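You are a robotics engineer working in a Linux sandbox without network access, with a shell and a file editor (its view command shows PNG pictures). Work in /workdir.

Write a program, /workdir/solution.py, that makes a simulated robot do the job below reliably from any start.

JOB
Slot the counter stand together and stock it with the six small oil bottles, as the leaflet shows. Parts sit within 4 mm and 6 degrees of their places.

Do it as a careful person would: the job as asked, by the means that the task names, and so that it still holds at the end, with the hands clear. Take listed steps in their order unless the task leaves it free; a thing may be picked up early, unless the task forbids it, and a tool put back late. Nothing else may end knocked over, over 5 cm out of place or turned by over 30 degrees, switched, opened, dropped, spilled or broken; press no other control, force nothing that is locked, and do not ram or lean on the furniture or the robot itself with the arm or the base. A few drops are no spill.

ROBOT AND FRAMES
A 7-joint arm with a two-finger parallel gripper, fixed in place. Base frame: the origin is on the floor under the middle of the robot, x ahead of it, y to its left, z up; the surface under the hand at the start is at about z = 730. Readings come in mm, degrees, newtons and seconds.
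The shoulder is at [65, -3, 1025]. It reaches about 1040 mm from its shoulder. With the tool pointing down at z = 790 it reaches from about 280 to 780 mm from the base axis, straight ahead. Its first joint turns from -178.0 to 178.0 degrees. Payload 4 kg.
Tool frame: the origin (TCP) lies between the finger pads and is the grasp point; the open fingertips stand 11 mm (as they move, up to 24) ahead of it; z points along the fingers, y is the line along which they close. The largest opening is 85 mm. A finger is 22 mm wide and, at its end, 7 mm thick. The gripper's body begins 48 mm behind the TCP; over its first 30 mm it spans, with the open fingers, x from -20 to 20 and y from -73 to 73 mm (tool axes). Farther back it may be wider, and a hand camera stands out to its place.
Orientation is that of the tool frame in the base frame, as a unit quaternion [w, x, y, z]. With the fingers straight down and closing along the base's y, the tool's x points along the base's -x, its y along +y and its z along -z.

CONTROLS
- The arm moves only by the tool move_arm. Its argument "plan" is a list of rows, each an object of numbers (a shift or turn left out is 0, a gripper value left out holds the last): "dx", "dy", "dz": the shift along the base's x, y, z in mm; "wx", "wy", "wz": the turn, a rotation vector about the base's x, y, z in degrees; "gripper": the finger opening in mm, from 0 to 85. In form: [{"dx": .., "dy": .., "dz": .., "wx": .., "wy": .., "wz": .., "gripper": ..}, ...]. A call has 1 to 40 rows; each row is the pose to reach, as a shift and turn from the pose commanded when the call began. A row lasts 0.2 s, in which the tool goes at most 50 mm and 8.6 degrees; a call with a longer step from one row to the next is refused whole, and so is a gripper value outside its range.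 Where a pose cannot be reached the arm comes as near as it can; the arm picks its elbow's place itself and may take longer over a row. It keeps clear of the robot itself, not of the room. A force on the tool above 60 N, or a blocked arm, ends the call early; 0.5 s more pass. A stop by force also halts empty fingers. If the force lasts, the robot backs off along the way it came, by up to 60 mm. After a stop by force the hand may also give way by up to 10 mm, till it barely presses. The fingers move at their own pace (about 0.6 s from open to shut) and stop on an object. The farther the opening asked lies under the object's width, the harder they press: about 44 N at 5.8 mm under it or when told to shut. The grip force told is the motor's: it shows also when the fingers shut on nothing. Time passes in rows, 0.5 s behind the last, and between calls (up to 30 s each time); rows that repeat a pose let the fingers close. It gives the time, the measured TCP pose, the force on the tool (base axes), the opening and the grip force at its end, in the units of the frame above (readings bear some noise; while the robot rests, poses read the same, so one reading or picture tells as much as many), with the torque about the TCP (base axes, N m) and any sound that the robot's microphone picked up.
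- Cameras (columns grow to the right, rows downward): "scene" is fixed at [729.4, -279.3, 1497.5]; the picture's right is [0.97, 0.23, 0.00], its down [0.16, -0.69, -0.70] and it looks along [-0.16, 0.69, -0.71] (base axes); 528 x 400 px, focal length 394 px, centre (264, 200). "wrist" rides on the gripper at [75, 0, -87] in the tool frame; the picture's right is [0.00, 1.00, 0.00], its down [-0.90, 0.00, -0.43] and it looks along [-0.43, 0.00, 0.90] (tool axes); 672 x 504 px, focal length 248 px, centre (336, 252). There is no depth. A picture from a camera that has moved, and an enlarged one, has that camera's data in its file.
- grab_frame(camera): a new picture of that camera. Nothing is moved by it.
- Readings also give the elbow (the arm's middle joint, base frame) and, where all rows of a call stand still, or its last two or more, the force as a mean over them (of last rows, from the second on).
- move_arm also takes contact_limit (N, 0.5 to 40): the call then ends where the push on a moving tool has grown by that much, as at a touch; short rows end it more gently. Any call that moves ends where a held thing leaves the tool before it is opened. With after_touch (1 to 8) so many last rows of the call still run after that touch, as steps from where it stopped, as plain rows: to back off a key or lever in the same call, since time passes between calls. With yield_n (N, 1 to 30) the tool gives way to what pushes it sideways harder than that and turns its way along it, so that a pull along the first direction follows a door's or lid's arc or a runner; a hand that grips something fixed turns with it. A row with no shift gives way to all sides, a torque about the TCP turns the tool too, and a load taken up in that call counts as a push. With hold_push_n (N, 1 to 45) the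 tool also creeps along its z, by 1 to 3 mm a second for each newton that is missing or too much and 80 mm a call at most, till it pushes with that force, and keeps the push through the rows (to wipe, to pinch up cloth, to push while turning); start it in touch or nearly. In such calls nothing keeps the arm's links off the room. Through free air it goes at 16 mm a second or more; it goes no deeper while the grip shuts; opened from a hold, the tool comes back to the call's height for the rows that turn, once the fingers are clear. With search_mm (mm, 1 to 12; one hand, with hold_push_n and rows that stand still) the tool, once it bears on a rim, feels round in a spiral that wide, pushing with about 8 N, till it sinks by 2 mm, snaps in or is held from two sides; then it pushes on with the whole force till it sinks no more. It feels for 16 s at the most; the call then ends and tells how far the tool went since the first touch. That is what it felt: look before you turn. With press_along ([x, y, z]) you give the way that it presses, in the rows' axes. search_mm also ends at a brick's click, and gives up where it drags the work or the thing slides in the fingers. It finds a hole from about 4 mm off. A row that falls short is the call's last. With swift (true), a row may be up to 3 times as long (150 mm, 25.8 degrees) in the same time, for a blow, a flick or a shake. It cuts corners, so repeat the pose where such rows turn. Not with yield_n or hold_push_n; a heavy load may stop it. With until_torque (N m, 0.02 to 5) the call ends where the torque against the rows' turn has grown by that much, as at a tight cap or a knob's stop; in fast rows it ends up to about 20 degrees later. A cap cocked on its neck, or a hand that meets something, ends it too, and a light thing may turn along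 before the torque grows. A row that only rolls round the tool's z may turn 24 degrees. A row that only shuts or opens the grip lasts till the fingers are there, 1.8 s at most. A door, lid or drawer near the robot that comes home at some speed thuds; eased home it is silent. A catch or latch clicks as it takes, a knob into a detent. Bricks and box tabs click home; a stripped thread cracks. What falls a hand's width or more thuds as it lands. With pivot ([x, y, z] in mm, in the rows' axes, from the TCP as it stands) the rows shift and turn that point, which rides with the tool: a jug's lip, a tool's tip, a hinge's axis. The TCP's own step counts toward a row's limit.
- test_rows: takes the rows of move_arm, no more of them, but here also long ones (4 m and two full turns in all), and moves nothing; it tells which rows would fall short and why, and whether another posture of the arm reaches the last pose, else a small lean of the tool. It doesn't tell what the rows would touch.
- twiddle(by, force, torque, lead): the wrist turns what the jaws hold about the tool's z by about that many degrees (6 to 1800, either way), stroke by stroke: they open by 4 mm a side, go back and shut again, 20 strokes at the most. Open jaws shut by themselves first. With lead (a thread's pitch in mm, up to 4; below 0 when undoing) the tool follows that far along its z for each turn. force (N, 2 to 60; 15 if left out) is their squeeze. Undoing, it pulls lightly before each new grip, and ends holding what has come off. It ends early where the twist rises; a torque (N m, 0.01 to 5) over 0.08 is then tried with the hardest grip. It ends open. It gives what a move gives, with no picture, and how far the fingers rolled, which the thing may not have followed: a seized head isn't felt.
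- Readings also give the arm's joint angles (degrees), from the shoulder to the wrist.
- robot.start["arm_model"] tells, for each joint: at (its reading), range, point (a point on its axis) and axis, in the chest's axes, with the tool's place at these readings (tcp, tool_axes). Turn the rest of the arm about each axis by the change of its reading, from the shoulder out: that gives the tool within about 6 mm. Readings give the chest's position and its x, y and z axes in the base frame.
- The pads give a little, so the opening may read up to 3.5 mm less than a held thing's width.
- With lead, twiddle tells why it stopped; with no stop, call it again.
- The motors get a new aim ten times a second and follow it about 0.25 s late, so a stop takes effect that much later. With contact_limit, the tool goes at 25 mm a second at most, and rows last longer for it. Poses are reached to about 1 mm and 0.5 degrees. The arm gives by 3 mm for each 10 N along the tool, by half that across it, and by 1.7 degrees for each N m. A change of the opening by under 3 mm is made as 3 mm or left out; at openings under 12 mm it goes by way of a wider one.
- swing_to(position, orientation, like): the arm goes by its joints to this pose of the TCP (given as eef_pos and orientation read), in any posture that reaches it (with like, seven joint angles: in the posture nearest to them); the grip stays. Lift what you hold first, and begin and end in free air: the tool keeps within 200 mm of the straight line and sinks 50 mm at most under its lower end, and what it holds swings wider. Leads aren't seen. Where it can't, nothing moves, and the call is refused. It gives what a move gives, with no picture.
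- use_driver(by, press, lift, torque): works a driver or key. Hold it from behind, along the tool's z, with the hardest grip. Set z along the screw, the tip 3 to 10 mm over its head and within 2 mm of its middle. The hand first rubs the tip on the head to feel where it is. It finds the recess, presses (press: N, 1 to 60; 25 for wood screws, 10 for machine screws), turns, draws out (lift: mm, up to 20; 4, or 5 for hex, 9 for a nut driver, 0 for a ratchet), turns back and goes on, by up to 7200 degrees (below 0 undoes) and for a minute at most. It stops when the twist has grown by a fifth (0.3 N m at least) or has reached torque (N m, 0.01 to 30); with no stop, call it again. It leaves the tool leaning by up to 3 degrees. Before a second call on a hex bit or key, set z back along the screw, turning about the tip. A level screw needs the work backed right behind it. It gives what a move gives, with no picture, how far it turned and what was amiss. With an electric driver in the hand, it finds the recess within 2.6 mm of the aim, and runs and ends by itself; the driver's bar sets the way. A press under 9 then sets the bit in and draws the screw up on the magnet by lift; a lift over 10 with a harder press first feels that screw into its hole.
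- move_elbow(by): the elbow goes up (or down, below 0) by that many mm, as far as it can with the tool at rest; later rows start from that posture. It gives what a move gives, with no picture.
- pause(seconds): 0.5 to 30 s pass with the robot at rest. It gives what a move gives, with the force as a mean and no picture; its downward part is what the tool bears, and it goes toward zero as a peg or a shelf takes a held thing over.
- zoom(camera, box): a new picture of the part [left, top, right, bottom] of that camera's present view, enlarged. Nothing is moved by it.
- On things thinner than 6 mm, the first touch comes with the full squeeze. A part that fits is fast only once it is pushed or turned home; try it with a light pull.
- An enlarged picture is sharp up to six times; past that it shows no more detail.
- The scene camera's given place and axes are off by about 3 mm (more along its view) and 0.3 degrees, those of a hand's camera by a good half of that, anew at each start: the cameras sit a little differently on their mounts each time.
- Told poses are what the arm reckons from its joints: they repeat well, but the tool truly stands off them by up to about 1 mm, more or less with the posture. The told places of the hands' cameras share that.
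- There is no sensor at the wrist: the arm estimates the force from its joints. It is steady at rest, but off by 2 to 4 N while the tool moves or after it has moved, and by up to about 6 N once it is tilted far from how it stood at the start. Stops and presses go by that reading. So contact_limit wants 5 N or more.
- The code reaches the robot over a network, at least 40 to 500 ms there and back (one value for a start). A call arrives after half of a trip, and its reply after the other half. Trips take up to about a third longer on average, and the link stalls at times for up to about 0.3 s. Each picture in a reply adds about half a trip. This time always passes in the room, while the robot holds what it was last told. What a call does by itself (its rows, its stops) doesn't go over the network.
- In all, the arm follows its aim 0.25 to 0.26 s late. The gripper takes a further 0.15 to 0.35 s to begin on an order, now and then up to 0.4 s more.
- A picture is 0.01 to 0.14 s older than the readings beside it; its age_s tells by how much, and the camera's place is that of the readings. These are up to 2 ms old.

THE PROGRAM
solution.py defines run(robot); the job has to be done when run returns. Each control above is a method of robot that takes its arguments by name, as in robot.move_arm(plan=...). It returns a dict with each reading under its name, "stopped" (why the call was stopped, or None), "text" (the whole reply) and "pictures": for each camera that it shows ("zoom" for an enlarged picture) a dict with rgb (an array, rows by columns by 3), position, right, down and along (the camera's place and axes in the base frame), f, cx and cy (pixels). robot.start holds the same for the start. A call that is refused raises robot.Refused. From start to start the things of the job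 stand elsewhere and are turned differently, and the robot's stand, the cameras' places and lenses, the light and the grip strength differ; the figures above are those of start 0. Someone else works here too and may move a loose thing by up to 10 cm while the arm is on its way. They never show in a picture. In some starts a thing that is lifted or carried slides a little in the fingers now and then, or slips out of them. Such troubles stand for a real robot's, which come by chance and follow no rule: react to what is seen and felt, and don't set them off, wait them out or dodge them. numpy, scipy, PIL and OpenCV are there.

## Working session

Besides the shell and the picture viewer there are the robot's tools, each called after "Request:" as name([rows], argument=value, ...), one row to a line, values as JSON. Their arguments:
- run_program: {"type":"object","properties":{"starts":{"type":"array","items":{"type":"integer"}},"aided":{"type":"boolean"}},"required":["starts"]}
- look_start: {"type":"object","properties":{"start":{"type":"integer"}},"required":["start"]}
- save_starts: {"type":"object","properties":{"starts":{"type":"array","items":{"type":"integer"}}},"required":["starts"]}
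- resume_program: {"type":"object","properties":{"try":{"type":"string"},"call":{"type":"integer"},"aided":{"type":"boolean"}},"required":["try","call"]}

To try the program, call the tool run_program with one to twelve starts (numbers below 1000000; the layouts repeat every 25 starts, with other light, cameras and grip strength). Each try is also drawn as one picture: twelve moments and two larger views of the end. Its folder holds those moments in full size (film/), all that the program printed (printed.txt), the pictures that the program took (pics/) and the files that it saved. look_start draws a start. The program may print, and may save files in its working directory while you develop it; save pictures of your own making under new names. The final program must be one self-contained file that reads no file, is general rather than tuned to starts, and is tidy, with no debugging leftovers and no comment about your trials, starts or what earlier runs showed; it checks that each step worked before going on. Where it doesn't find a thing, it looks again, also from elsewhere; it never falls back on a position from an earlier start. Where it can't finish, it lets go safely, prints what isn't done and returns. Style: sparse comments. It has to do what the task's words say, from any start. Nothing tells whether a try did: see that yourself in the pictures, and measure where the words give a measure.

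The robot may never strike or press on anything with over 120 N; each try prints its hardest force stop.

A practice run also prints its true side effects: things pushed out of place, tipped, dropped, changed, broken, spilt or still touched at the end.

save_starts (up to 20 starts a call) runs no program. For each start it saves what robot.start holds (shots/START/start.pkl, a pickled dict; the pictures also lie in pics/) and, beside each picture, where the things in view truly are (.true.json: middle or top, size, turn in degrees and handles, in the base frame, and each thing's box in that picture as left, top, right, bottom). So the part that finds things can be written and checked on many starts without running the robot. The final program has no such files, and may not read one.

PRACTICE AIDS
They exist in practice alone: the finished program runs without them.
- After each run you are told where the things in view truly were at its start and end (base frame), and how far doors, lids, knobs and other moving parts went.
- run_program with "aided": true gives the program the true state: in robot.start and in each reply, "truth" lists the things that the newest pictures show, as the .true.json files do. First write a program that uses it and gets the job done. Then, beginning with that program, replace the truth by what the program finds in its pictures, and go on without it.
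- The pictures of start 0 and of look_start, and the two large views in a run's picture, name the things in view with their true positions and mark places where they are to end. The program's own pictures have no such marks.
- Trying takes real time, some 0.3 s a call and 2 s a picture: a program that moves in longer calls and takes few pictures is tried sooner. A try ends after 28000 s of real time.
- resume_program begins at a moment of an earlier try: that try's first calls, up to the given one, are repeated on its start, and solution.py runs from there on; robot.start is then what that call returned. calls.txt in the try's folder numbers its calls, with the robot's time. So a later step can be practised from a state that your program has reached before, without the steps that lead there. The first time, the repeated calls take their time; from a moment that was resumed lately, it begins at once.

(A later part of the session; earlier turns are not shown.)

```bash
cd /workdir; ls dev; wc -l dev/[a-g]_*.py; cat dev/f_site.py
```

```text
a_geom.py
b_shapes.py
base.py
build.py
c_vision.py
d_arm.py
e_plan.py
exp.py
f_site.py
g_job.py
hd.py
lg.sh
lib.py
mkres.py
mont.py
p_A.py
p_B.py
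p_C.py
p_brace.py
p_drop.py
p_mon.py
p_resume.py
p_sing.py
p_state.py
p_three.py
p_x1.py
p_x2.py
sum.sh
t_cal.py
t_cal2.py
t_col.py
t_det.py
t_fit.py
t_flow.py
t_foot.py
t_foot2.py
t_onfoot.py
t_plan.py
t_travel.py
t_tumble.py
tr.py
util.py
vw.py
x_motion0.py
z_dbg.py
    66 dev/a_geom.py
   253 dev/b_shapes.py
   340 dev/c_vision.py
   207 dev/d_arm.py
   209 dev/e_plan.py
   362 dev/f_site.py
   594 dev/g_job.py
  2031 total


# ---------------------------------------------------------------- the workplace

class Site:
    """What is known of the table and the stand, and the looks and moves that find it out."""

    def __init__(self, robot):
        self.robot, self.arm = robot, Arm(robot)
        self.wide = robot.start['pictures']['wrist']
        self.wood = table_tint(self.wide['rgb'])
        self.lens = np.eye(4)
        self.base = self.ground = self.load = None
        self.loose, self.racks, self.placed = [], [], {}

    def built(self, but=None):
        return [Thing(seat.shape, self.base @ pose) for seat, pose in self.placed.items() if seat is not but]

    def whole(self):
        return Shape.joined([(FOOT, np.eye(4))] + [(s.shape, T) for s, T in self.placed.items() if not s.shape.rounds])

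    def surroundings(self, but=None):
        stand = [] if self.base is None else [Thing(FOOT, self.base)] + self.built(but)
        return [thing for thing in self.loose + self.racks if thing is not but] + stand

    def screens(self, but=None):
        """What may hide a part from the camera."""
        return [t for t in self.surroundings(but) if t.shape not in (FOOT, RACK)]

    def carried(self):
        return Thing(self.load.shape, self.arm.pose @ self.load.pose)

    def target(self, seat):
        """A seat's pose in the stand, following the parts that bear it as they really stand."""
        x, y, z = seat.pose[:3, 3]
        if seat.shape.rounds:
            bearers = [(s, (x, y, z)) for s in self.placed if s.shape is SHELF and s.pose[1, 3] == y]
        else:
            bearers = [(s, (s.pose[0, 3], y, z + 15)) for s in PANELS if s in self.placed]
        if seat.shape is PANEL or not bearers:
            return seat.pose
        moves = np.array([apply(self.placed[s] @ inv(s.pose), p) - p for s, p in bearers])
        skew = np.degrees((moves[-1, 1] - moves[0, 1]) / (2 * SPAN))
        return shifted(seat.pose, *moves.mean(0)[:2]) @ frame(yaw=skew)

    def deviation(self, seat, pose):
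        """How far a part at a pose is off a seat: a shift and a turn in the seat's axes."""
        place = self.base @ self.target(seat)
        return untwist(inv(place) @ pose @ inv(nearest_turn(seat.shape, place, pose)))

    def lean(self, panel):
        """How many degrees a panel leans to the right."""
        return np.degrees(self.placed[panel][0, 2])

    def seated(self, seat):
        """Whether a part sits in its place; for the sign, the stand must be upright too."""
        if seat not in self.placed:
            return False
        off = np.abs(self.deviation(seat, self.base @ self.placed[seat]))
        shift, tilt = (3.8, 4.) if seat.shape.rounds else (3., 3.) if seat.shape is PANEL else (3.4, 2.)
        upright = seat.shape is not SIGN or abs(self.placed[seat][0, 3]) < 2.2
        return off[:3].max() < shift and off[4] < tilt and (off[3] < 5.5 or seat.shape is PANEL) and upright

    def lodged(self, seat, pose):
        """Whether a part stands in the gap that leads to its seat."""
        off = self.deviation(seat, pose)
        aside, tilt = (8, 16) if seat.shape in BOARDS else (5, 10)
        return abs(off[0]) < 13 and abs(off[1]) < aside and -5 < off[2] < seat.depth - 2 and norm(off[3:5]) < tilt

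    def travel(self, goal):
        """Up, across and down: with an empty hand above everything, with a part no higher than need be."""
        arm, points = self.arm, body(round(self.arm.width)).wire
        if self.load:
            points = np.vstack([points, self.load.points()])
        things, floor = self.surroundings(), TABLE + 32 if self.load else OVERHEAD
        line = [arm.aim] + (arc if twisted(arm.aim) or twisted(goal) else path)(arm.aim, goal, 25)
        rises = [max(headroom(apply(T, points), things, floor, 22), OVERHEAD + 45 - apply(T, (0, 0, -HAND))[2])
                 for T in line]
        rises = ndimage.maximum_filter1d(rises, 3)
        z = np.array([T[2, 3] for T in line]) + rises
        z = z if self.load else z.clip(min(arm.aim[2, 3], goal[2, 3]))
        z = np.minimum(np.maximum.accumulate(z), np.maximum.accumulate(z[::-1])[::-1])
        z[0], z[-1] = max(z[0], arm.aim[2, 3]), max(z[-1], goal[2, 3])
        k = np.arange(len(z))
        z = (z - 25. * np.abs(k - k[:, None])).max(1)
        line = [shifted(T, z=height - T[2, 3]) for T, height in zip(line, z)]
        log('  arc', round(min(slack(within_reach(T)) for T in line)), posture(goal).round()) if twisted(arm.aim) or twisted(goal) else 0  #dbg
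        near = shifted(goal, z=min(90., line[-1][2, 3] - goal[2, 3]))
        arm.run(path(arm.aim, line[0], 25) + line[1:] + path(line[-1], near, 25))
        if near[2, 3] > goal[2, 3] + .1 and arm.feel(goal, 15, 12):
            raise Trouble('something is in the way')

    def straighten(self):
        """Rise, and take the posture with the elbow up."""
        arm = self.arm
        with contextlib.suppress(Trouble):
            arm.go(shifted(arm.aim, z=max(0., 1090 - arm.aim[2, 3])))
        if arm.pose[2, 3] < 1000:
            raise Trouble('the hand cannot rise')
        arm.fingers(30)
        goal = station(480, bearing(arm.aim), 1090)
        arm.swing(goal, posture(goal))

    def picture(self, around=None):
        """A wrist picture, enlarged around some points if these are given."""
        self.arm.rest()
        if around is None:
            picture = self.robot.grab_frame(camera='wrist')['pictures']['wrist']
        else:
            size = np.array(self.wide['rgb'].shape[1::-1])
            q = apply(inv(self.arm.pose @ MOUNT @ self.lens), around)
            pixels = q[:, :2] / np.maximum(q[:, 2:], 1) * self.wide['f'] + (self.wide['cx'], self.wide['cy'])
            low, high = (pixels.min(0) - 14).clip(0, size), (pixels.max(0) + 14).clip(0, size)
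            span = np.ceil(np.clip(((high - low) / size).max(), .25, 1) * 168) / 168 * size
            corner = np.round((low + high - span) / 2).clip(0, size - span)
            box = [int(round(v)) for v in (*corner, *(corner + span))]
            picture = self.robot.zoom(camera='wrist', box=box)['pictures']['zoom']
        view = View(picture, self.wood)
        self.arm.adopt(view.told @ inv(MOUNT))
        view.pose = view.told @ self.lens
        view.hand = [Thing(body(round(self.arm.width), False), self.arm.pose)]
        keep(self, view)  #dbg
        return view

    def tour(self, stations, around=None):
        views = []
        for pose in stations:
            self.travel(within_reach(pose))
            views.append(self.picture(around))
        return views

    def close_up(self, thing):
        """Enlarged pictures of a part that is between the fingers."""
        shape, camera = thing.shape, self.arm.pose @ MOUNT
        points = apply(thing.pose, shape.points)
        seen = apply(inv(camera), points)
        rows = seen[:, 1] / seen[:, 2]
        shown = (seen[:, 2] > 0) & (rows > -1) & (rows < .3)
        shown &= ~hidden(points, camera[:3, 3], thing.pose, shape.boxes, -1.3)
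        if shown.sum() < 2:
            return [self.picture()]
        middle = (rows[shown].min() + rows[shown].max()) / 2
        halves = [shown] if shape.rounds else [shown & (rows < middle), shown & (rows >= middle)]
        return [self.picture(points[half]) for half in halves]

    def detect(self, views, shape, z, around, count, earlier=()):
        """Up to `count` of a part that stands at height z or where it did before, and some doubtful ones."""
        search = Search(views, shape, self.screens())
        guesses = [t.pose for t in earlier if t.pose[2, 2] > .9999] + search.guesses(z, around, 600, count + 5)
        weighed = [search.weigh(guess, (10, 10, 0, 0, 0, 0 if shape.rounds else 4)) for guess in guesses]
        taken, found, doubtful = [t for t in self.surroundings() if t.shape is not RACK], [], []
        for merit, thing in ranked(weighed):
            merit += .25 * any(norm(thing.middle() - t.middle()) < 3 for t in earlier)
            if merit > .8 and not any(map(thing.overlaps, taken + found + doubtful)):
                log('  found' if len(found) < count and merit > 1.2 else '    weak', shape.name, round(merit, 2), thing.pose[:3, 3], round(yaw_of(thing.pose)), off(self, shape, thing.pose))  #dbg
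                (found if len(found) < count and merit > 1.2 else doubtful).append(thing)
        return found, doubtful

    def examine(self, guess):
        """Look at a spot from several sides; gives the part that lies there in whatever pose, or None."""
        shape, spot = guess.shape, guess.middle()
        radius, angle = norm(spot[:2] - SHOULDER[:2]), bearing(frame(*spot))
        stations = [station(max(radius + out, 380), angle + np.degrees(aside / radius), 1035, lean=lean)
                    for out, aside, lean in ((-40, -150, 20), (-170, 0, 25), (-40, 150, 20), (40, 0, 5))]
        views = self.tour(stations, np.vstack([guess.points(), spot + ring(shape.radii.max() + 15, 0, 8)]))
        search = Search(views, shape, self.surroundings() if shape is SHELF else self.screens())
        flip = twist(np.r_[shape.middle, 180, 0, 0]) @ frame(*-shape.middle)
        poses = [t.pose for t in [guess] + Hull(search, spot, 180, 3).guesses(2)]
        weighed = [search.weigh(pose @ turn, shape.leeway) for pose in poses for turn in (np.eye(4), flip)]
        if shape in BOARDS:
            weighed += [search.weigh(t.pose @ frame(x), shape.leeway)
                        for _, t in ranked(weighed)[:2] for x in (-12, 12)]
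        merit, thing = max(weighed, key=lambda w: w[0] + .1 * (shape is SHELF) * np.sign(w[1].pose[2, 2]))
        log('  examined', shape.name, np.array([w[0] for w in weighed]), thing.middle(), thing.pose[2, :3], off(self, shape, thing.pose))  #dbg
        for v in views: mark(v, shape, thing.pose, search.others)  #dbg
        if merit > .82 and not any(thing.overlaps(t) for t in self.screens() if t.shape is shape):
            return settled(thing)

    def calibrate(self):
        """Find how the camera really sits on the hand, from views of the foot."""
        radius, angle = min(norm(self.base[:2, 3] - SHOULDER[:2]), 620), bearing(self.base)
        views = self.tour([station(radius + lean, angle, 1005, turn, lean)
                           for turn, lean in ((135, 0), (45, 0), (0, 25), (-45, 0), (-135, 0))],
                          Thing(FOOT, self.base).points())
        start, x = fit(views, FOOT, self.base, (10, 10, 0, 0, 0, 3))[0], np.zeros(9)

        def foot(x):
            return start @ frame(x[6], x[7], 0, x[8])

        def misses(x):
            return np.concatenate([(e.offsets(foot(x), e.view.told @ twist(x[:6])) - offset) * merit
                                   for e, offset, merit in found] + [x[:6] * (.3, .3, .3, 3, 3, 3)])

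        for gate in (6, 4, 2, 1, .8):
            sets = [Edges(view, FOOT, foot(x), gate) for view in views]
            found = [(e, *e.match(foot(x), gate)) for e in sets if e.count]
            x = least_squares(misses, x, loss='soft_l1', f_scale=.5).x
            for view in views:
                view.pose = view.told @ twist(x[:6])
        support = fit(views, FOOT, foot(x), (1, 1, 0, 0, 0, .3))[1]
        log('lens', x, support)  #dbg
        if support > .55:
            self.lens, self.base = twist(x[:6]), foot(x)
        return support > .55

    def find_foot(self):
        scene = self.robot.start['pictures']['scene']
        eye, along = np.array(scene['position']), np.array(scene['along'])
        angle = bearing(frame(*(eye + along * (TABLE - eye[2]) / along[2])))
        for shift in (0, -40, 40, 0):
            self.base = None
            views = self.tour([station(560, angle + shift + a, 1090, lean=15) for a in (20, -20)])
            self.wood = table_tint(np.vstack([view.rgb for view in views]))
            found, doubtful = self.detect(views, FOOT, TABLE, station(560, angle + shift, 0)[:2, 3], 1)
            for foot in (found + doubtful)[:1]:
                self.base = foot.pose
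                if self.calibrate():
                    if abs(wrap(yaw_of(self.base) + 90 - bearing(self.base))) > 90:
                        self.base = self.base @ frame(yaw=180)
                    return
        raise Trouble('the foot was not found')

    def find_stand(self, views):
        """Search for a stand that has been moved."""
        whole, rated = self.whole(), []
        for shape, T in [(FOOT, np.eye(4))] + [(s.shape, s.pose) for s in self.placed if not s.shape.rounds]:
            for pose in Search(views, shape, []).guesses(TABLE + T[2, 3], apply(self.base, T[:3, 3]), 220, 3):
                base = pose @ nearest_turn(shape, pose, self.base @ T) @ inv(T)
                if abs(wrap(yaw_of(base) - yaw_of(self.base))) < 90:
                    rated.append(fit(views, whole, base, (12, 12, 0, 0, 0, 4), rivals=2)[::-1])
        log('  restand', [(round(s, 2), *b[:2, 3].round()) for s, b in ranked(rated)])  #dbg
        if not rated or ranked(rated)[0][0] < .35:
            raise Trouble('the stand was not found again')
        self.base = ranked(rated)[0][1]

    def missing(self, shape):
        return sum(s.shape is shape and s not in self.placed for s in STEPS) - sum(t.shape is shape for t in self.loose)

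    def take_stock(self):
        """Find the stand again, and all the parts that are not yet in it."""
        angle, views, earlier, doubtful = bearing(self.base), [], list(self.loose), []
        for fan in ([(560, -34, 15), (700, -20, 32), (560, 0, 15), (700, 20, 32), (560, 34, 15)],
                    [(620, 50, 25), (420, 22, 10), (420, -22, 10), (620, -50, 25)]):
            views += self.tour([station(r, angle + a, 1090, lean=lean) for r, a, lean in fan])
            if not self.sight_foot(views, 8):
                self.find_stand(views)
            for shape in KIT:
                self.loose = [t for t in self.loose if t.shape is not shape]
                if self.missing(shape):
                    found, weak = self.detect(views, shape, RACKED if shape in RACK_SLOTS else TABLE, self.base[:2, 3],
                                              self.missing(shape), [t for t in earlier if t.shape is shape])
                    self.loose, doubtful = self.loose + found, weak[:1] + doubtful
            if not any(map(self.missing, KIT)):
                break
        for thing in self.loose:
            self.note_rack(thing)
        for shape in filter(self.missing, KIT):
            log('hunt', shape.name)  #dbg
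            search = Search(views, shape, self.surroundings() if shape is SHELF else self.screens())
            guesses = Hull(search, self.base[:2, 3], 520, 6).guesses(4) + earlier + doubtful
            guesses += [Thing(shape, self.base @ seat.pose @ frame(z=z)) for seat in STEPS for z in (2, seat.ledge)
                        if seat.shape is shape and seat not in self.placed]
            seen = []
            for _, guess in ranked([search.weigh(t.pose, shape.leeway) for t in guesses if t.shape is shape])[:5]:
                log('    guess', round(_, 2), guess.middle(), off(self, shape, guess.pose))  #dbg
                known = [t for t in seen + self.screens() if t.shape is shape]
                if self.missing(shape) and not any(map(guess.overlaps, known)):
                    seen.append(guess)
                    self.loose += filter(None, [self.examine(guess)])
        if self.ground is None:
            points = np.vstack([t.points() for t in self.surroundings()])[:, :2]
            self.ground = cv2.convexHull(points.astype(np.float32))[:, 0]

    def note_rack(self, thing):
        """Place a rack by a part that stands in it; its y points toward the foot."""
        if thing.shape not in RACK_SLOTS or abs(thing.pose[2, 3] - RACKED) > .01:
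            return
        pose = thing.pose @ frame(yaw=0 if (inv(thing.pose) @ self.base)[1, 3] > 0 else 180)
        rack = Thing(RACK, pose @ frame(0, -RACK_SLOTS[thing.shape], TABLE - RACKED))
        apart = [norm(rack.middle() - other.middle()) for other in self.racks]
        if min(apart, default=np.inf) < 6:
            self.racks[np.argmin(apart)] = rack
        elif min(apart, default=np.inf) > 170 and len(self.racks) < 2:
            self.racks.append(rack)

    def sight(self, thing, views, spread):
        """Correct a loose part's place and heading from pictures; tells whether they show it."""
        shape = thing.shape
        turn = 0 if shape.rounds and thing.pose[2, 2] > .9 else spread / 2.5
        level = inv(thing.pose) @ frame(*thing.middle(), yaw_of(thing.pose))
        pose, support = fit(views, shape, thing.pose, (spread, spread, 0, 0, 0, turn), self.screens(thing), level)
        log('  sight', untwist(inv(thing.pose @ level) @ pose @ level), round(support, 2), off(self, shape, pose))  #dbg
        for v in views: mark(v, shape, pose, self.screens(thing))  #dbg
        if support > .6:
            thing.pose = pose
        return support > .6

    def sight_foot(self, views, spread):
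        base, support = fit(views, FOOT, self.base, (spread, spread, 0, 0, 0, spread / 3), self.screens())
        log('  foot', untwist(inv(self.base) @ base), round(support, 2))  #dbg
        if support > .5:
            self.base = base
        return support > .5

    def sight_stand(self):
        """Correct the stand's pose from a look past the hand."""
        whole, view = self.whole(), self.picture()
        screens = [t for t in self.screens() if t.shape.rounds] + ([self.carried()] if self.load else [])
        base, support = fit([view], whole, self.base, (5, 5, 0, 0, 0, 1.5), screens)
        log('  stand', untwist(inv(self.base) @ base), round(support, 2))  #dbg
        mark(view, whole, base, screens)  #dbg
        if support < .5:
            raise Trouble('the stand is not where it was')
        self.base = base

    def sight_held(self, firm):
        """See where the part sits in the fingers; tells whether it is seen there."""
        shape = self.load.shape
        views = self.close_up(self.carried())
        part, pads = self.carried().pose, inv(self.load.pose) @ frame(z=12)
        spread = 9, 1.5, 9, 2, 8, 2
        if firm:
            pads = frame(*pads[:3, 3])
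            spread = ((0, 1.5, 9, 0, 0, 1) if shape in BOARDS else (.3, 1.5, 9, 1, 3, 0) if shape.rounds else
                      (2, 1.5, 9, 1, 6, 1))
        pose, support = fit(views, shape, part, spread, pivot=pads)
        log('  in hand', untwist(inv(part @ pads) @ pose @ pads), round(support, 2), off(self, shape, pose))  #dbg
        for v in views: mark(v, shape, pose)  #dbg
        if support > .5:
            self.load.pose = inv(self.arm.pose) @ pose
        return support > .5

    def inspect(self, sides=(0,)):
        """Look at the stand from the front and measure where its parts sit; gives the seats that look empty."""
        stations = []
        for x in sides:
            options = [self.base @ tool_at(x, -back, z, 90, lean)
                       for back, z, lean in ((160, 290, 38), (110, 310, 28), (50, 340, 18), (20, 340, 8))]
            stations.append(max(options, key=lambda tool: min(slack(tool), 10)))
        views = self.tour(stations, np.vstack([t.points() for t in [Thing(FOOT, self.base)] + self.built()]))
        if not self.sight_foot(views, 6) and not self.sight_foot(views, 20):
            raise Trouble('the stand is not where it was')
        empty = []
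        for seat in filter(self.placed.__contains__, STEPS):
            shape = seat.shape
            spread = ((1, 1.5, 5, 6, 1.5, .5) if shape is PANEL else (2, 1.5, 6, 2, 2, .5) if shape is SHELF else
                      (2, 2, 6, 3, 3, 0) if shape.rounds else (3, 1, 8, 1.5, 3, .3))
            guesses = [self.target(seat)]
            if norm(self.deviation(seat, self.base @ self.placed[seat])[:3]) > 2:
                guesses.append(self.placed[seat])
            pose, support = max((fit(views, shape, self.base @ guess, spread, self.screens(seat), frame(z=6))
                                 for guess in guesses), key=lambda result: result[1])
            if self.deviation(seat, pose)[2] < -1:  # no part can sit lower than its seat
                pose, support = fit(views, shape, self.base @ guesses[0], np.multiply(spread, (1, 1, 0, 1, 1, 1)),
                                    self.screens(seat), frame(z=6))
            log('  sits', shape.name, untwist(inv(self.base @ seat.pose) @ pose), round(support, 2), off(self, shape, pose))  #dbg
            mark(views[0], shape, pose, self.screens(seat))  #dbg
            if support > .4:
                self.placed[seat] = inv(self.base) @ pose
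            else:
                empty.append(seat)
        return empty
```

```bash
cd /workdir; cat dev/d_arm.py; cat dev/t_travel.py
```

```text
# ---------------------------------------------------------------- arm

SHOULDER = np.array([60., 0., 1025.])
UPPER_ARM, FOREARM, HAND, STRETCH = 421., 314., 309.5, 724.
MOUNT = frame(75, 0, -87, pitch=-25.5) @ frame(yaw=90)
TABLE, RACKED, OVERHEAD = 730., 742., 965.


class Trouble(Exception):
    pass


def bearing(T):
    return np.degrees(np.arctan2(T[1, 3] - SHOULDER[1], T[0, 3] - SHOULDER[0]))


def station(radius, angle, z, turn=0., lean=0.):
    """A tool pose by its distance and bearing from the shoulder."""
    x, y, _ = SHOULDER + apply(frame(yaw=angle), (radius, 0, 0))
    return tool_at(x, y, z, angle + turn, lean)


def heading(tool):
    return np.degrees(np.arctan2(tool[0, 1], -tool[1, 1]))


def posture(tool):
    """The joint angles at a tool pose, with the elbow up."""
    wrist = apply(tool, (0, 0, -HAND)) - SHOULDER
    d = norm(wrist)
    upper, lower = (np.degrees(np.arccos(np.clip((a * a + d * d - b * b) / (2 * a * d), -1, 1)))
                    for a, b in ((UPPER_ARM, FOREARM), (FOREARM, UPPER_ARM)))
    first, sink = np.degrees(np.arctan2(wrist[1], wrist[0])), np.degrees(np.arccos(wrist[2] / d))
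    hand = inv(frame(yaw=first, pitch=sink + lower)) @ tool
    fifth, sixth = np.degrees(np.arctan2(hand[1, 2], hand[0, 2])), np.degrees(np.arccos(np.clip(hand[2, 2], -1, 1)))
    seventh = wrap(180 - yaw_of(inv(frame(yaw=fifth, pitch=sixth)) @ hand))
    return np.array([first, sink - upper, 0, upper + lower, -fifth, sixth, seventh])


def tool_of(joints):
    return (frame(*SHOULDER, yaw=joints[0], pitch=joints[1]) @ frame(z=UPPER_ARM, pitch=joints[3])
            @ frame(z=FOREARM, yaw=-joints[4], pitch=joints[5]) @ frame(z=HAND, yaw=180 - joints[6]))


def forearm(tool):
    """Points along the forearm's axis at a tool pose. The arm swings its elbow from the top toward the hand's back."""
    wrist = apply(tool, (0, 0, -HAND))
    d = norm(SHOULDER - wrist)
    axis, along = (SHOULDER - wrist) / d, (d * d + FOREARM ** 2 - UPPER_ARM ** 2) / (2 * d)
    up, back = (v - (v @ axis) * axis for v in (np.array([0., 0., 1.]), -tool[:3, 2]))
    back = back + max(.1, -(back @ up) / (up @ up)) * up
    ways = np.array([way / norm(way) for way in (up, up / norm(up) + back / norm(back), back)])
    elbows = wrist + along * axis + np.sqrt(max(FOREARM ** 2 - along ** 2, 0)) * ways
    return np.linspace(wrist, elbows, 8).reshape(-1, 3)


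def slack(tool):
    """About how many mm the arm has to spare at a tool pose; below 0 where it cannot take it."""
    d, (fifth, sixth, seventh) = norm(apply(tool, (0, 0, -HAND)) - SHOULDER), np.abs(posture(tool)[4:])
    if sixth < 12:
        fifth, seventh = 0, abs(roll(tool))
    return min(STRETCH - d, d - 262, 4 * min(155 - fifth, 113 - sixth, 158 - seventh))


def twisted(tool):
    """Whether the wrist is so far round at a pose that the shortest turn may run it into its stops."""
    fifth, sixth, _ = np.abs(posture(within_reach(tool))[4:])
    return fifth > 60 and sixth > 12 or abs(roll(tool)) > 140


def within_reach(tool):
    """The pose, drawn toward the robot as far as the arm's length asks."""
    wrist = apply(tool, (0, 0, -HAND)) - SHOULDER
    over = 1 - np.sqrt(max((STRETCH + 2) ** 2 - wrist[2] ** 2, 0)) / norm(wrist[:2])
    return shifted(tool, *(-max(over, 0) * wrist[:2]))


def attainable(tool):
    """The pose, within reach and tilted as far as the sixth joint's stop asks."""
    for _ in range(12):
        tool = within_reach(tool)
        joints = posture(tool)
        if joints[5] < 114.5:
            break
        joints[5] -= .4 * (joints[5] - 113)
        tool = np.c_[tool_of(joints)[:, :3], tool[:, 3]]
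    return tool


def roll(tool):
    return wrap(heading(tool) - bearing(tool))


def path(start, goal, step, turn=7.):
    """Poses from one tool pose to another, turning the way that the last joint has room for."""
    swing = roll(goal) - roll(start) + wrap(bearing(goal) - bearing(start))
    tilt = untwist(inv(start) @ frame(yaw=-swing) @ goal)[3:]
    shift = goal[:3, 3] - start[:3, 3]
    n = int(max(norm(shift) / step, (abs(swing) + norm(tilt)) / turn)) + 1
    poses = []
    for t in np.linspace(0, 1, n + 1)[1:]:
        T = frame(yaw=t * swing) @ start @ twist(np.r_[0, 0, 0, t * tilt])
        T[:3, 3] = start[:3, 3] + t * shift
        poses.append(T)
    return poses


def arc(start, goal, step):
    """Poses along a straight line that turn as the joints do when these go evenly, clear of their stops."""
    a, b = posture(within_reach(start)), posture(within_reach(goal))
    shift = goal[:3, 3] - start[:3, 3]
    n = int(max(norm(shift) / step, (np.abs(b - a).sum() + 50) / 6)) + 1
    poses = []
    for t in np.linspace(0, 1, n + 1)[1:-1]:
        joints = a + t * (b - a)
        joints[5] += max(0, 55 - joints[5]) * min(1, abs(b - a)[4] / 120) * np.sin(np.pi * t)
        poses.append(tool_of(joints))
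        poses[-1][:3, 3] = start[:3, 3] + t * shift
    return poses + [goal]


class Arm:
    """Moves the tool. Its pose is kept in step with the told pose of the wrist camera."""

    def __init__(self, robot):
        self.robot, self.offset = robot, np.zeros(3)
        self.note(robot.start)
        self.aim = self.pose

    def note(self, reply):
        w, x, y, z = reply['orientation']
        self.pose = frame(*(reply['eef_pos'] + self.offset))
        self.pose[:3, :3] = Rotation.from_quat([x, y, z, w]).as_matrix()
        self.width, self.resting = reply['gripper_width'], False
        self.reply, self.joints, self.force = reply, reply['joint angles'], np.array(reply['force'])  #dbg
        return reply.get('stopped')

    def rest(self):
        if not self.resting:
            self.note(self.robot.pause(seconds=.5))
            self.resting = True

    def adopt(self, pose):
        change = pose[:3, 3] - self.pose[:3, 3]
        self.offset, self.aim, self.pose = self.offset + change, shifted(self.aim, *change), pose

    def follow(self, poses, **options):
        """Run through the poses; tells why the arm stopped early, if it did."""
        while poses:
            rows = [np.r_[T[:3, 3] - self.aim[:3, 3], untwist(T @ inv(self.aim))[3:]] for T in poses[:40]]
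            rows = list(itertools.takewhile(lambda row: norm(row[3:]) < 150, rows))
            plan = [dict(zip(('dx', 'dy', 'dz', 'wx', 'wy', 'wz'), map(float, row))) for row in rows]
            reply = self.robot.move_arm(plan=plan, **options)
            stopped = self.note(reply)
            self.aim, poses = poses[len(rows) - 1], poses[len(rows):]
            miss = untwist(inv(self.aim) @ self.pose)
            log('      miss', self.pose[:3, 3] - self.aim[:3, 3], untwist(self.pose @ inv(self.aim))[3:], 'F', self.force, self.reply['torque'], 'j', self.joints, stopped or '')  #dbg
            if stopped or any(key.startswith('out of reach') for key in reply):
                log('  SHORT', [v for k, v in reply.items() if k.startswith('out of reach')]) if not stopped else 0  #dbg
                self.aim = self.pose
            elif not options:
                self.aim = self.aim @ twist(.15 * miss)
            if stopped and 'left the tool' in stopped:
                raise Trouble('a part slipped out of the fingers')
            if stopped or norm(miss[:3]) > 9 or norm(miss[3:]) > 4:
                return stopped or 'it fell short'

    def run(self, poses):
        rows = [self.aim]
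        for T in poses:
            step = untwist(inv(rows[-1]) @ attainable(T))
            n = int(max(norm(step[:3]) / 48, norm(step[3:]) / 8.3)) + 1
            rows += [rows[-1] @ twist(step * (k + 1) / n) for k in range(n)]
        stopped = self.follow(rows[1:])
        if stopped:
            raise Trouble(f'the arm was stopped: {stopped}')

    def go(self, goal, step=30.):
        self.run(path(self.aim, goal, step))

    def feel(self, goal, step, limit=8.):
        """Move till the goal or a touch; tells whether there was a touch."""
        return bool(self.follow(path(self.aim, goal, step, step), contact_limit=limit))

    def press_to(self, goal, limit):
        """Like feel, and then on sideways by what friction and give have left of the way."""
        aim = goal
        for _ in range(4):
            if self.feel(aim, 1.5, limit) or norm((goal - self.pose)[:2, 3]) < .5:
                return
            aim = shifted(aim, *(.7 * (goal - self.pose)[:2, 3]))

    def swing(self, goal, like):
        """Go by the joints, into the posture that is nearest to `like`."""
        x, y, z, w = Rotation.from_matrix(goal[:3, :3]).as_quat().tolist()
        stopped = self.note(self.robot.swing_to(position=(goal[:3, 3] - self.offset).tolist(),
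                                                orientation=[w, x, y, z], like=like.tolist()))
        self.aim = self.pose
        log('swing', self.joints, like.round(), untwist(inv(goal) @ self.pose), stopped or '')  #dbg
        if stopped:
            raise Trouble(f'the arm was stopped: {stopped}')

    def fingers(self, opening):
        self.note(self.robot.move_arm(plan=[{'gripper': float(opening)}]))
        log('      fingers', opening, self.width, self.reply.get('stopped') or '')  #dbg
import sys
__name__='x'
exec(open('/workdir/dev/t_plan.py').read())
class Fake(Arm):
    def __init__(self,T,w): self.aim=self.pose=T; self.width=w; self.rows=[]
    def follow(self,poses,**k): self.rows+=poses; self.aim=self.pose=poses[-1] if poses else self.aim
def carry(job,start,goal,w):
    job.arm=Fake(start,w); job.travel(goal); return job.arm.rows
def least(job,rows,w):
    out=[]
    for T in rows:
        out.append(min((round(gap(*m,t.shape,t.pose,40)),n,t.shape.name) for t in job.surroundings() for n,m in (('load',(job.load.shape,T@job.load.pose)),('hand',(body(w),T)))))
    return out
if len(sys.argv)>1:
    job=state('045_start39',260); V,M=pickle.load(open('/workdir/runs/045_start39/views.pkl','rb'))
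    job.loose=[t for t in job.loose if t.shape is not BRACE]; job.load=Thing(BRACE,V[66]['grip'])
    a=shifted(V[65]['told']@inv(MOUNT),z=24); b=V[66]['told']@inv(MOUNT)
    rows=carry(job,a,b,6)
    for T,l in list(zip(rows,least(job,rows,6)))[::3]: print(T[:3,3].round(),round(slack(T)),posture(T).round(),apply(T,job.load.points())[:,2].min().round(),l)
```

```bash
cd /workdir; cat dev/e_plan.py; cat dev/a_geom.py
```

```text
# ---------------------------------------------------------------- the plan

class Seat:
    """A part's place in the stand (x along the shelves, y to the back), and the heights where it enters a gap."""

    def __init__(self, shape, x, y, z, entries, yaw=0., dodge=0.):
        self.shape, self.entries, self.dodge = shape, entries, dodge
        self.depth, self.ledge = max(entries), min(entries)
        self.pose = frame(x, y, FOOT_HEIGHT - TAB + z, yaw)

    def way_down(self, z, bottom, radius):
        """Offsets along a narrow helix, which is slow at the entries, so that no edge sticks on a rim."""
        offsets = []
        while z > bottom:
            z = max(bottom, z - (.2 if any(-5.5 < z - entry < 2 for entry in self.entries) else 1.))
            angle, r = len(offsets) * np.pi / 4, radius * min(1., (z - bottom) / 1.5)
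            offsets.append((r * np.cos(angle), r * np.sin(angle), z))
        return offsets


FORK = (26, 14, 12)
STEPS = [*(Seat(PANEL, x, 0, 0, (TAB,), yaw=90) for x in (-SPAN, SPAN)),
         Seat(BRACE, 0, 39, 29, (45, 27, 18)),
         Seat(SHELF, 0, -39, 26, (38, 6), dodge=8), Seat(SHELF, 0, 39, 68, (38, 6), dodge=8),
         Seat(GREEN_RAIL, 0, 0, 86, FORK), Seat(YELLOW_RAIL, 0, -78, 44, FORK),
         *(Seat(GREEN_BOTTLE, x, 39, 74, (6,)) for x in POCKETS),
         *(Seat(YELLOW_BOTTLE, x, -39, 32, (6,)) for x in POCKETS),
         Seat(SIGN, 0, 78, 181, FORK)]
LEFT, RIGHT = PANELS = STEPS[:2]
KIT = (PANEL, *BOARDS, SHELF, GREEN_BOTTLE, YELLOW_BOTTLE)
RACK_SLOTS = {PANEL: 42., BRACE: 0., SIGN: 0., GREEN_RAIL: -42., YELLOW_RAIL: -42.}


def hold(x, tips, lean, width):
    """The tool over x, leaning toward +x, with the lowest corner of its fingers at the height `tips`."""
    a = np.radians(lean)
    return tool_at(x, 0, tips + fingertip(width) * np.cos(a) + 11 * abs(np.sin(a)), 0, lean)


class Grip:
    """A way to hold a part: the tool's pose and its way off in the part's frame, and how little it is liked.

    Only a firm grip is true enough for a seat; the others serve to set a fallen part upright.
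    """

    def __init__(self, cost, tool, width, opening, away, firm=False):
        self.cost, self.tool, self.firm = cost, tool, firm
        self.width, self.opening, self.away = width, opening, np.array(away, float)

    def rolled(self):
        return Grip(self.cost + .5, self.tool @ frame(yaw=180), self.width, self.opening, self.away)


def flat_grips(x, z, half, sides, width, leans):
    """Grips on the edges of a part that lies on a face, with the fingertips just over the table."""
    ways = []
    for face, side, lean in itertools.product((1, -1), sides, leans):
        table, a = twist((x, face * half, z, face * 90, 0, 0)) @ frame(yaw=side), np.radians(lean)
        tool = table @ hold((11 * np.cos(a) - fingertip(width) * np.sin(a)) * (lean > 0), .5, lean, width)
        ways.append(Grip(2 + abs(lean - 30) / 15 + abs(x) / 80, tool, width, width + 20, (0, -face * 45, 0)))
    return ways


@functools.lru_cache(None)
def grips(shape):
    """The ways to hold a part, best first."""
    top = shape.high[2]
    if shape is PANEL:
        ways = [Grip(abs(lean - 26) / 8, hold(2, 55, lean, 9), 9, 30, (0, 0, 70), True) for lean in (26, 34)]
        for x, z in ((0, 97), (78, 110), (78, 160)):
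            ways += flat_grips(x, z, 4.5, (90, 270), 22, (0, 22, 30, 38))
    elif shape is SHELF:
        ways = [Grip(abs(lean - 6) / 6 + abs(x) / 15, hold(x, 2, lean, 54), 54, 70, (0, 0, 50), not x)
                for lean in (-6, 0, 6) for x in (0, -60, 60)]
        for x, lean, side in itertools.product((0, -45, 45, -80, 80), (0, 20, 35, 48), (0, 180)):
            cost, turn = 2 + lean / 20 + abs(x) / 40, frame(x, yaw=side)
            ways.append(Grip(cost, turn @ hold(0, 2 if lean else 6, lean, 54), 54, 66, (0, 0, 50)))
            turn = turn @ twist((0, 0, 6, 90, 0, 0))
            ways.append(Grip(cost + 1, turn @ hold(0, 10, lean, 12), 12, 30, apply(turn, (0, 0, 45)) - turn[:3, 3]))
    elif shape.rounds:
        ways = [Grip(abs(lean - 15) / 10, hold(-16 * np.sin(np.radians(lean)), 100, lean, 2 * CAP), 2 * CAP, 42,
                     (0, 0, 35) if lean < 50 else (-42, 0, 0), lean < 50)
                for lean in (5, 15, 25, 33, 40, 46, 55, 65, 78, 90)]
        ways += [Grip(5 + abs(lean - 60) / 30, tool_at(0, 0, 55, 0, lean) @ frame(z=-14), 38.4, 54, (-45, 0, 0))
                 for lean in (45, 60, 75, 90, 105, 120, 135)]
    else:
        ways = [Grip(abs(lean - 16) / 8 + (25 - cover) / 6 + abs(x) / 10,
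                     hold(x - .25 * lean, max(6, top - cover), lean, 6), 6, 22, (0, 0, top + 10), lean < 30)
                for lean in (16, 24, 35, 45, 54) for cover in (25, 18, 13) for x in (0, -25, 25, -50, 50)]
        for x in (0, -55, 55):
            ways += flat_grips(x, top / 2, 3, (0, 180), top, (0, 22, 30, 38))[:8]
    ways += [grip.rolled() for grip in ways if not grip.firm]
    ways = [grip for grip in ways if grip.firm or gap(body(grip.opening), grip.tool, shape, np.eye(4)) > 2]
    return sorted(ways, key=lambda grip: grip.cost)


def firm_grips(shape):
    return [grip for grip in grips(shape) if grip.firm]


POST_GRIPS = [Grip(abs(lean - 25) / 10, hold(78 - 16 * np.sin(np.radians(lean)), 188, lean, 9), 9, 30, (0, 0, 40), True)
              for lean in (15, 25, 35, 45)]


def drags(thing):
    """Ways to draw a lying part along with shut fingers, each with the bearings that it may go in.

    They press on its top; a bottle, which rolls, is also raked from behind.
    """
    shape, pose, ways = thing.shape, thing.pose, []
    spot = apply(pose, (25, 0, 55) if shape is PANEL else shape.middle)
    top = max(z for z in range(60) if box_distance(apply(inv(pose), [spot + (0, 0, z)]), shape.boxes) <= 0)
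    axis = yaw_of(pose @ frame(pitch=90))
    for side, lean in itertools.product(range(0, 360, 30), (0, 20, 35, 48)):
        a, level = np.radians(lean), inv(pose) @ frame(*spot, axis + side)
        corner = (11 * np.cos(a) - fingertip(0) * np.sin(a)) * (lean > 0)
        away = pose[2, :3] * 40
        ways.append((Grip(0, level @ hold(corner, top, lean, 0), 0, 0, away),
                     axis + np.arange(0, 360, 180 if shape.rounds else 20), 12))
        if shape.rounds and side % 180 == 90:
            ways.append((Grip(0, level @ hold(corner + (24 if lean else 35), .36 * lean - 8, lean, 0), 0, 0, away),
                         [axis + side + 180], 0))
    return ways


def turns(shape):
    """Turns about the upright that leave a part looking the same."""
    return [frame(yaw=yaw) for yaw in range(0, 360, 15 if shape.rounds else 360 if shape is PANEL else 180)]


def nearest_turn(shape, place, pose):
    return max(turns(shape), key=lambda turn: np.sum((place @ turn)[:3, :3] * pose[:3, :3]))


def workable(base, margin):
    """Whether the arm reaches every seat of a stand at this pose."""
    def spare(seat, turn):
        tool = base @ seat.pose @ turn @ grips(seat.shape)[0].tool
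        return min(slack(tool), slack(shifted(tool, z=seat.depth + 14)))
    return all(max(spare(seat, turn) for turn in turns(seat.shape)) > margin for seat in STEPS if not seat.shape.rounds)


def strain(pose, grip, rise):
    """How badly it suits the arm to hold a part at a pose, and to come there from above."""
    tool, hand = pose @ grip.tool, body(grip.opening).wire
    if np.any(apply(tool, hand)[:, 2] < TABLE + np.where(hand[:, 2] < -40, 5, .5)):
        return np.inf
    spare = min(slack(tool), slack(shifted(tool, z=rise)))
    above = (within_reach(shifted(tool, z=z)) for z in (50, 100, 160) if tool[2, 3] + z < 1000)
    if spare <= 0 or any(slack(T) < -5 for T in above):
        return np.inf
    return max(0, 20 - spare) / 10 + abs(roll(tool)) / 120 + twisted(tool)


def room(pose, grip, things):
    """The least gap, up to 12 mm, that forearm and open hand leave to things on the way to a part at a pose."""
    tool, away = pose @ grip.tool, pose[:3, :3] @ grip.away
    axis = forearm(tool)
    least = min([12.] + [box_distance(apply(inv(t.pose), axis), t.shape.boxes) - 60 for t in things])
    near = [t for t in things if norm(t.middle()[:2] - apply(tool, (0, 0, -100))[:2]) < 350]
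    for shift, thing in itertools.product((0 * away, .2 * away, .5 * away, away, away + (0, 0, 45)), near):
        if least > 1:
            least = gap(body(grip.opening), within_reach(shifted(tool, *shift)), thing.shape, thing.pose, least)
    return least


def blocked(thing, shift, things):
    """Whether a part, moved by a shift, would run into one of these things."""
    steps = np.linspace(0, shift, int(norm(shift) / 8) + 2)[1:]
    for other in things:
        least = gap(thing.shape, thing.pose, other.shape, other.pose, 4) - 1.5
        if any(gap(thing.shape, shifted(thing.pose, *step), other.shape, other.pose, 4) < least for step in steps):
            return True
    return False


def headroom(points, things, floor, margin):
    """How far points have to rise to pass over a height and these things."""
    rise = floor - points[:, 2].min()
    for thing in things:
        longest = thing.pose[:3, np.argmax(norm(thing.pose[:2, :3], axis=0) * (thing.shape.high - thing.shape.low))]
        flat = frame(*thing.pose[:2, 3], 0, np.degrees(np.arctan2(longest[1], longest[0])))
        p = apply(inv(flat), points)
        for box in thing.shape.boxes:
            c = apply(inv(flat) @ thing.pose, corners(box))
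            over = np.all((p[:, :2] > c[:, :2].min(0) - 16) & (p[:, :2] < c[:, :2].max(0) + 16), axis=1)
            if over.any():
                rise = max(rise, c[:, 2].max() + margin - p[over, 2].min())
    return rise


def on_floor(shape, pose, floor):
    return shifted(pose, z=floor - apply(pose, np.vstack([shape.wire, shape.points]))[:, 2].min())


def settled(thing):
    """The part laid exactly level on the table or in a rack, if it nearly lies so."""
    shape, pose, middle = thing.shape, thing.pose, thing.middle()
    if shape.rounds:
        pose = pose @ frame(yaw=np.degrees(np.arctan2(-pose[2, 1], -pose[2, 0])))
    axis = pose[:3, np.abs(pose[2, :3]).argmax()]
    level = twist(np.r_[middle, np.degrees(np.cross(axis * np.sign(axis[2]), (0, 0, 1)))]) @ frame(*-middle) @ pose
    for floor in (TABLE, RACKED):
        rest = on_floor(shape, level, floor)
        if norm(apply(rest, shape.wire) - apply(pose, shape.wire), axis=1).max() < (6.5 if shape.rounds else 3.5):
            return Thing(shape, rest)
    return Thing(shape, pose)
"""Slot the counter stand together and stock it, as its leaflet shows.

Parts are found by colour, placed by fitting their outlines to wrist pictures,
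measured again in the fingers, and set in with a guarded descent.
Poses are 4x4 matrices in mm. A part's frame has its origin at the middle of
its underside, x along its length and y across the faces that are gripped.
"""
import collections
import contextlib
import functools
import itertools

import cv2
import numpy as np
from scipy import ndimage
from scipy.optimize import least_squares
from scipy.spatial.transform import Rotation

inv = np.linalg.inv
norm = np.linalg.norm


def frame(x=0., y=0., z=0., yaw=0., pitch=0.):
    T = np.eye(4)
    T[:3, :3] = Rotation.from_euler('ZY', [yaw, pitch], degrees=True).as_matrix()
    T[:3, 3] = x, y, z
    return T


def twist(v):
    """Pose from a shift in mm and a rotation vector in degrees."""
    T = np.eye(4)
    T[:3, :3] = cv2.Rodrigues(np.radians(np.array(v[3:], float)))[0]
    T[:3, 3] = v[:3]
    return T


def untwist(T):
    return np.r_[T[:3, 3], Rotation.from_matrix(T[:3, :3]).as_rotvec(degrees=True)]


def apply(T, points):
    return np.asarray(points, float) @ T[:3, :3].T + T[:3, 3]


def shifted(T, x=0., y=0., z=0.):
    T = T.copy()
    T[:3, 3] += x, y, z
    return T


def yaw_of(T):
    return np.degrees(np.arctan2(T[1, 0], T[0, 0]))


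def wrap(angle):
    return (angle + 180.) % 360. - 180.


FINGERS_DOWN = np.diag([1., -1., -1., 1.])


def tool_at(x, y, z, side, lean=0.):
    """Fingers down with the camera toward the bearing `side`; with lean they point that way too."""
    return frame(x, y, z, side, -lean) @ FINGERS_DOWN
```

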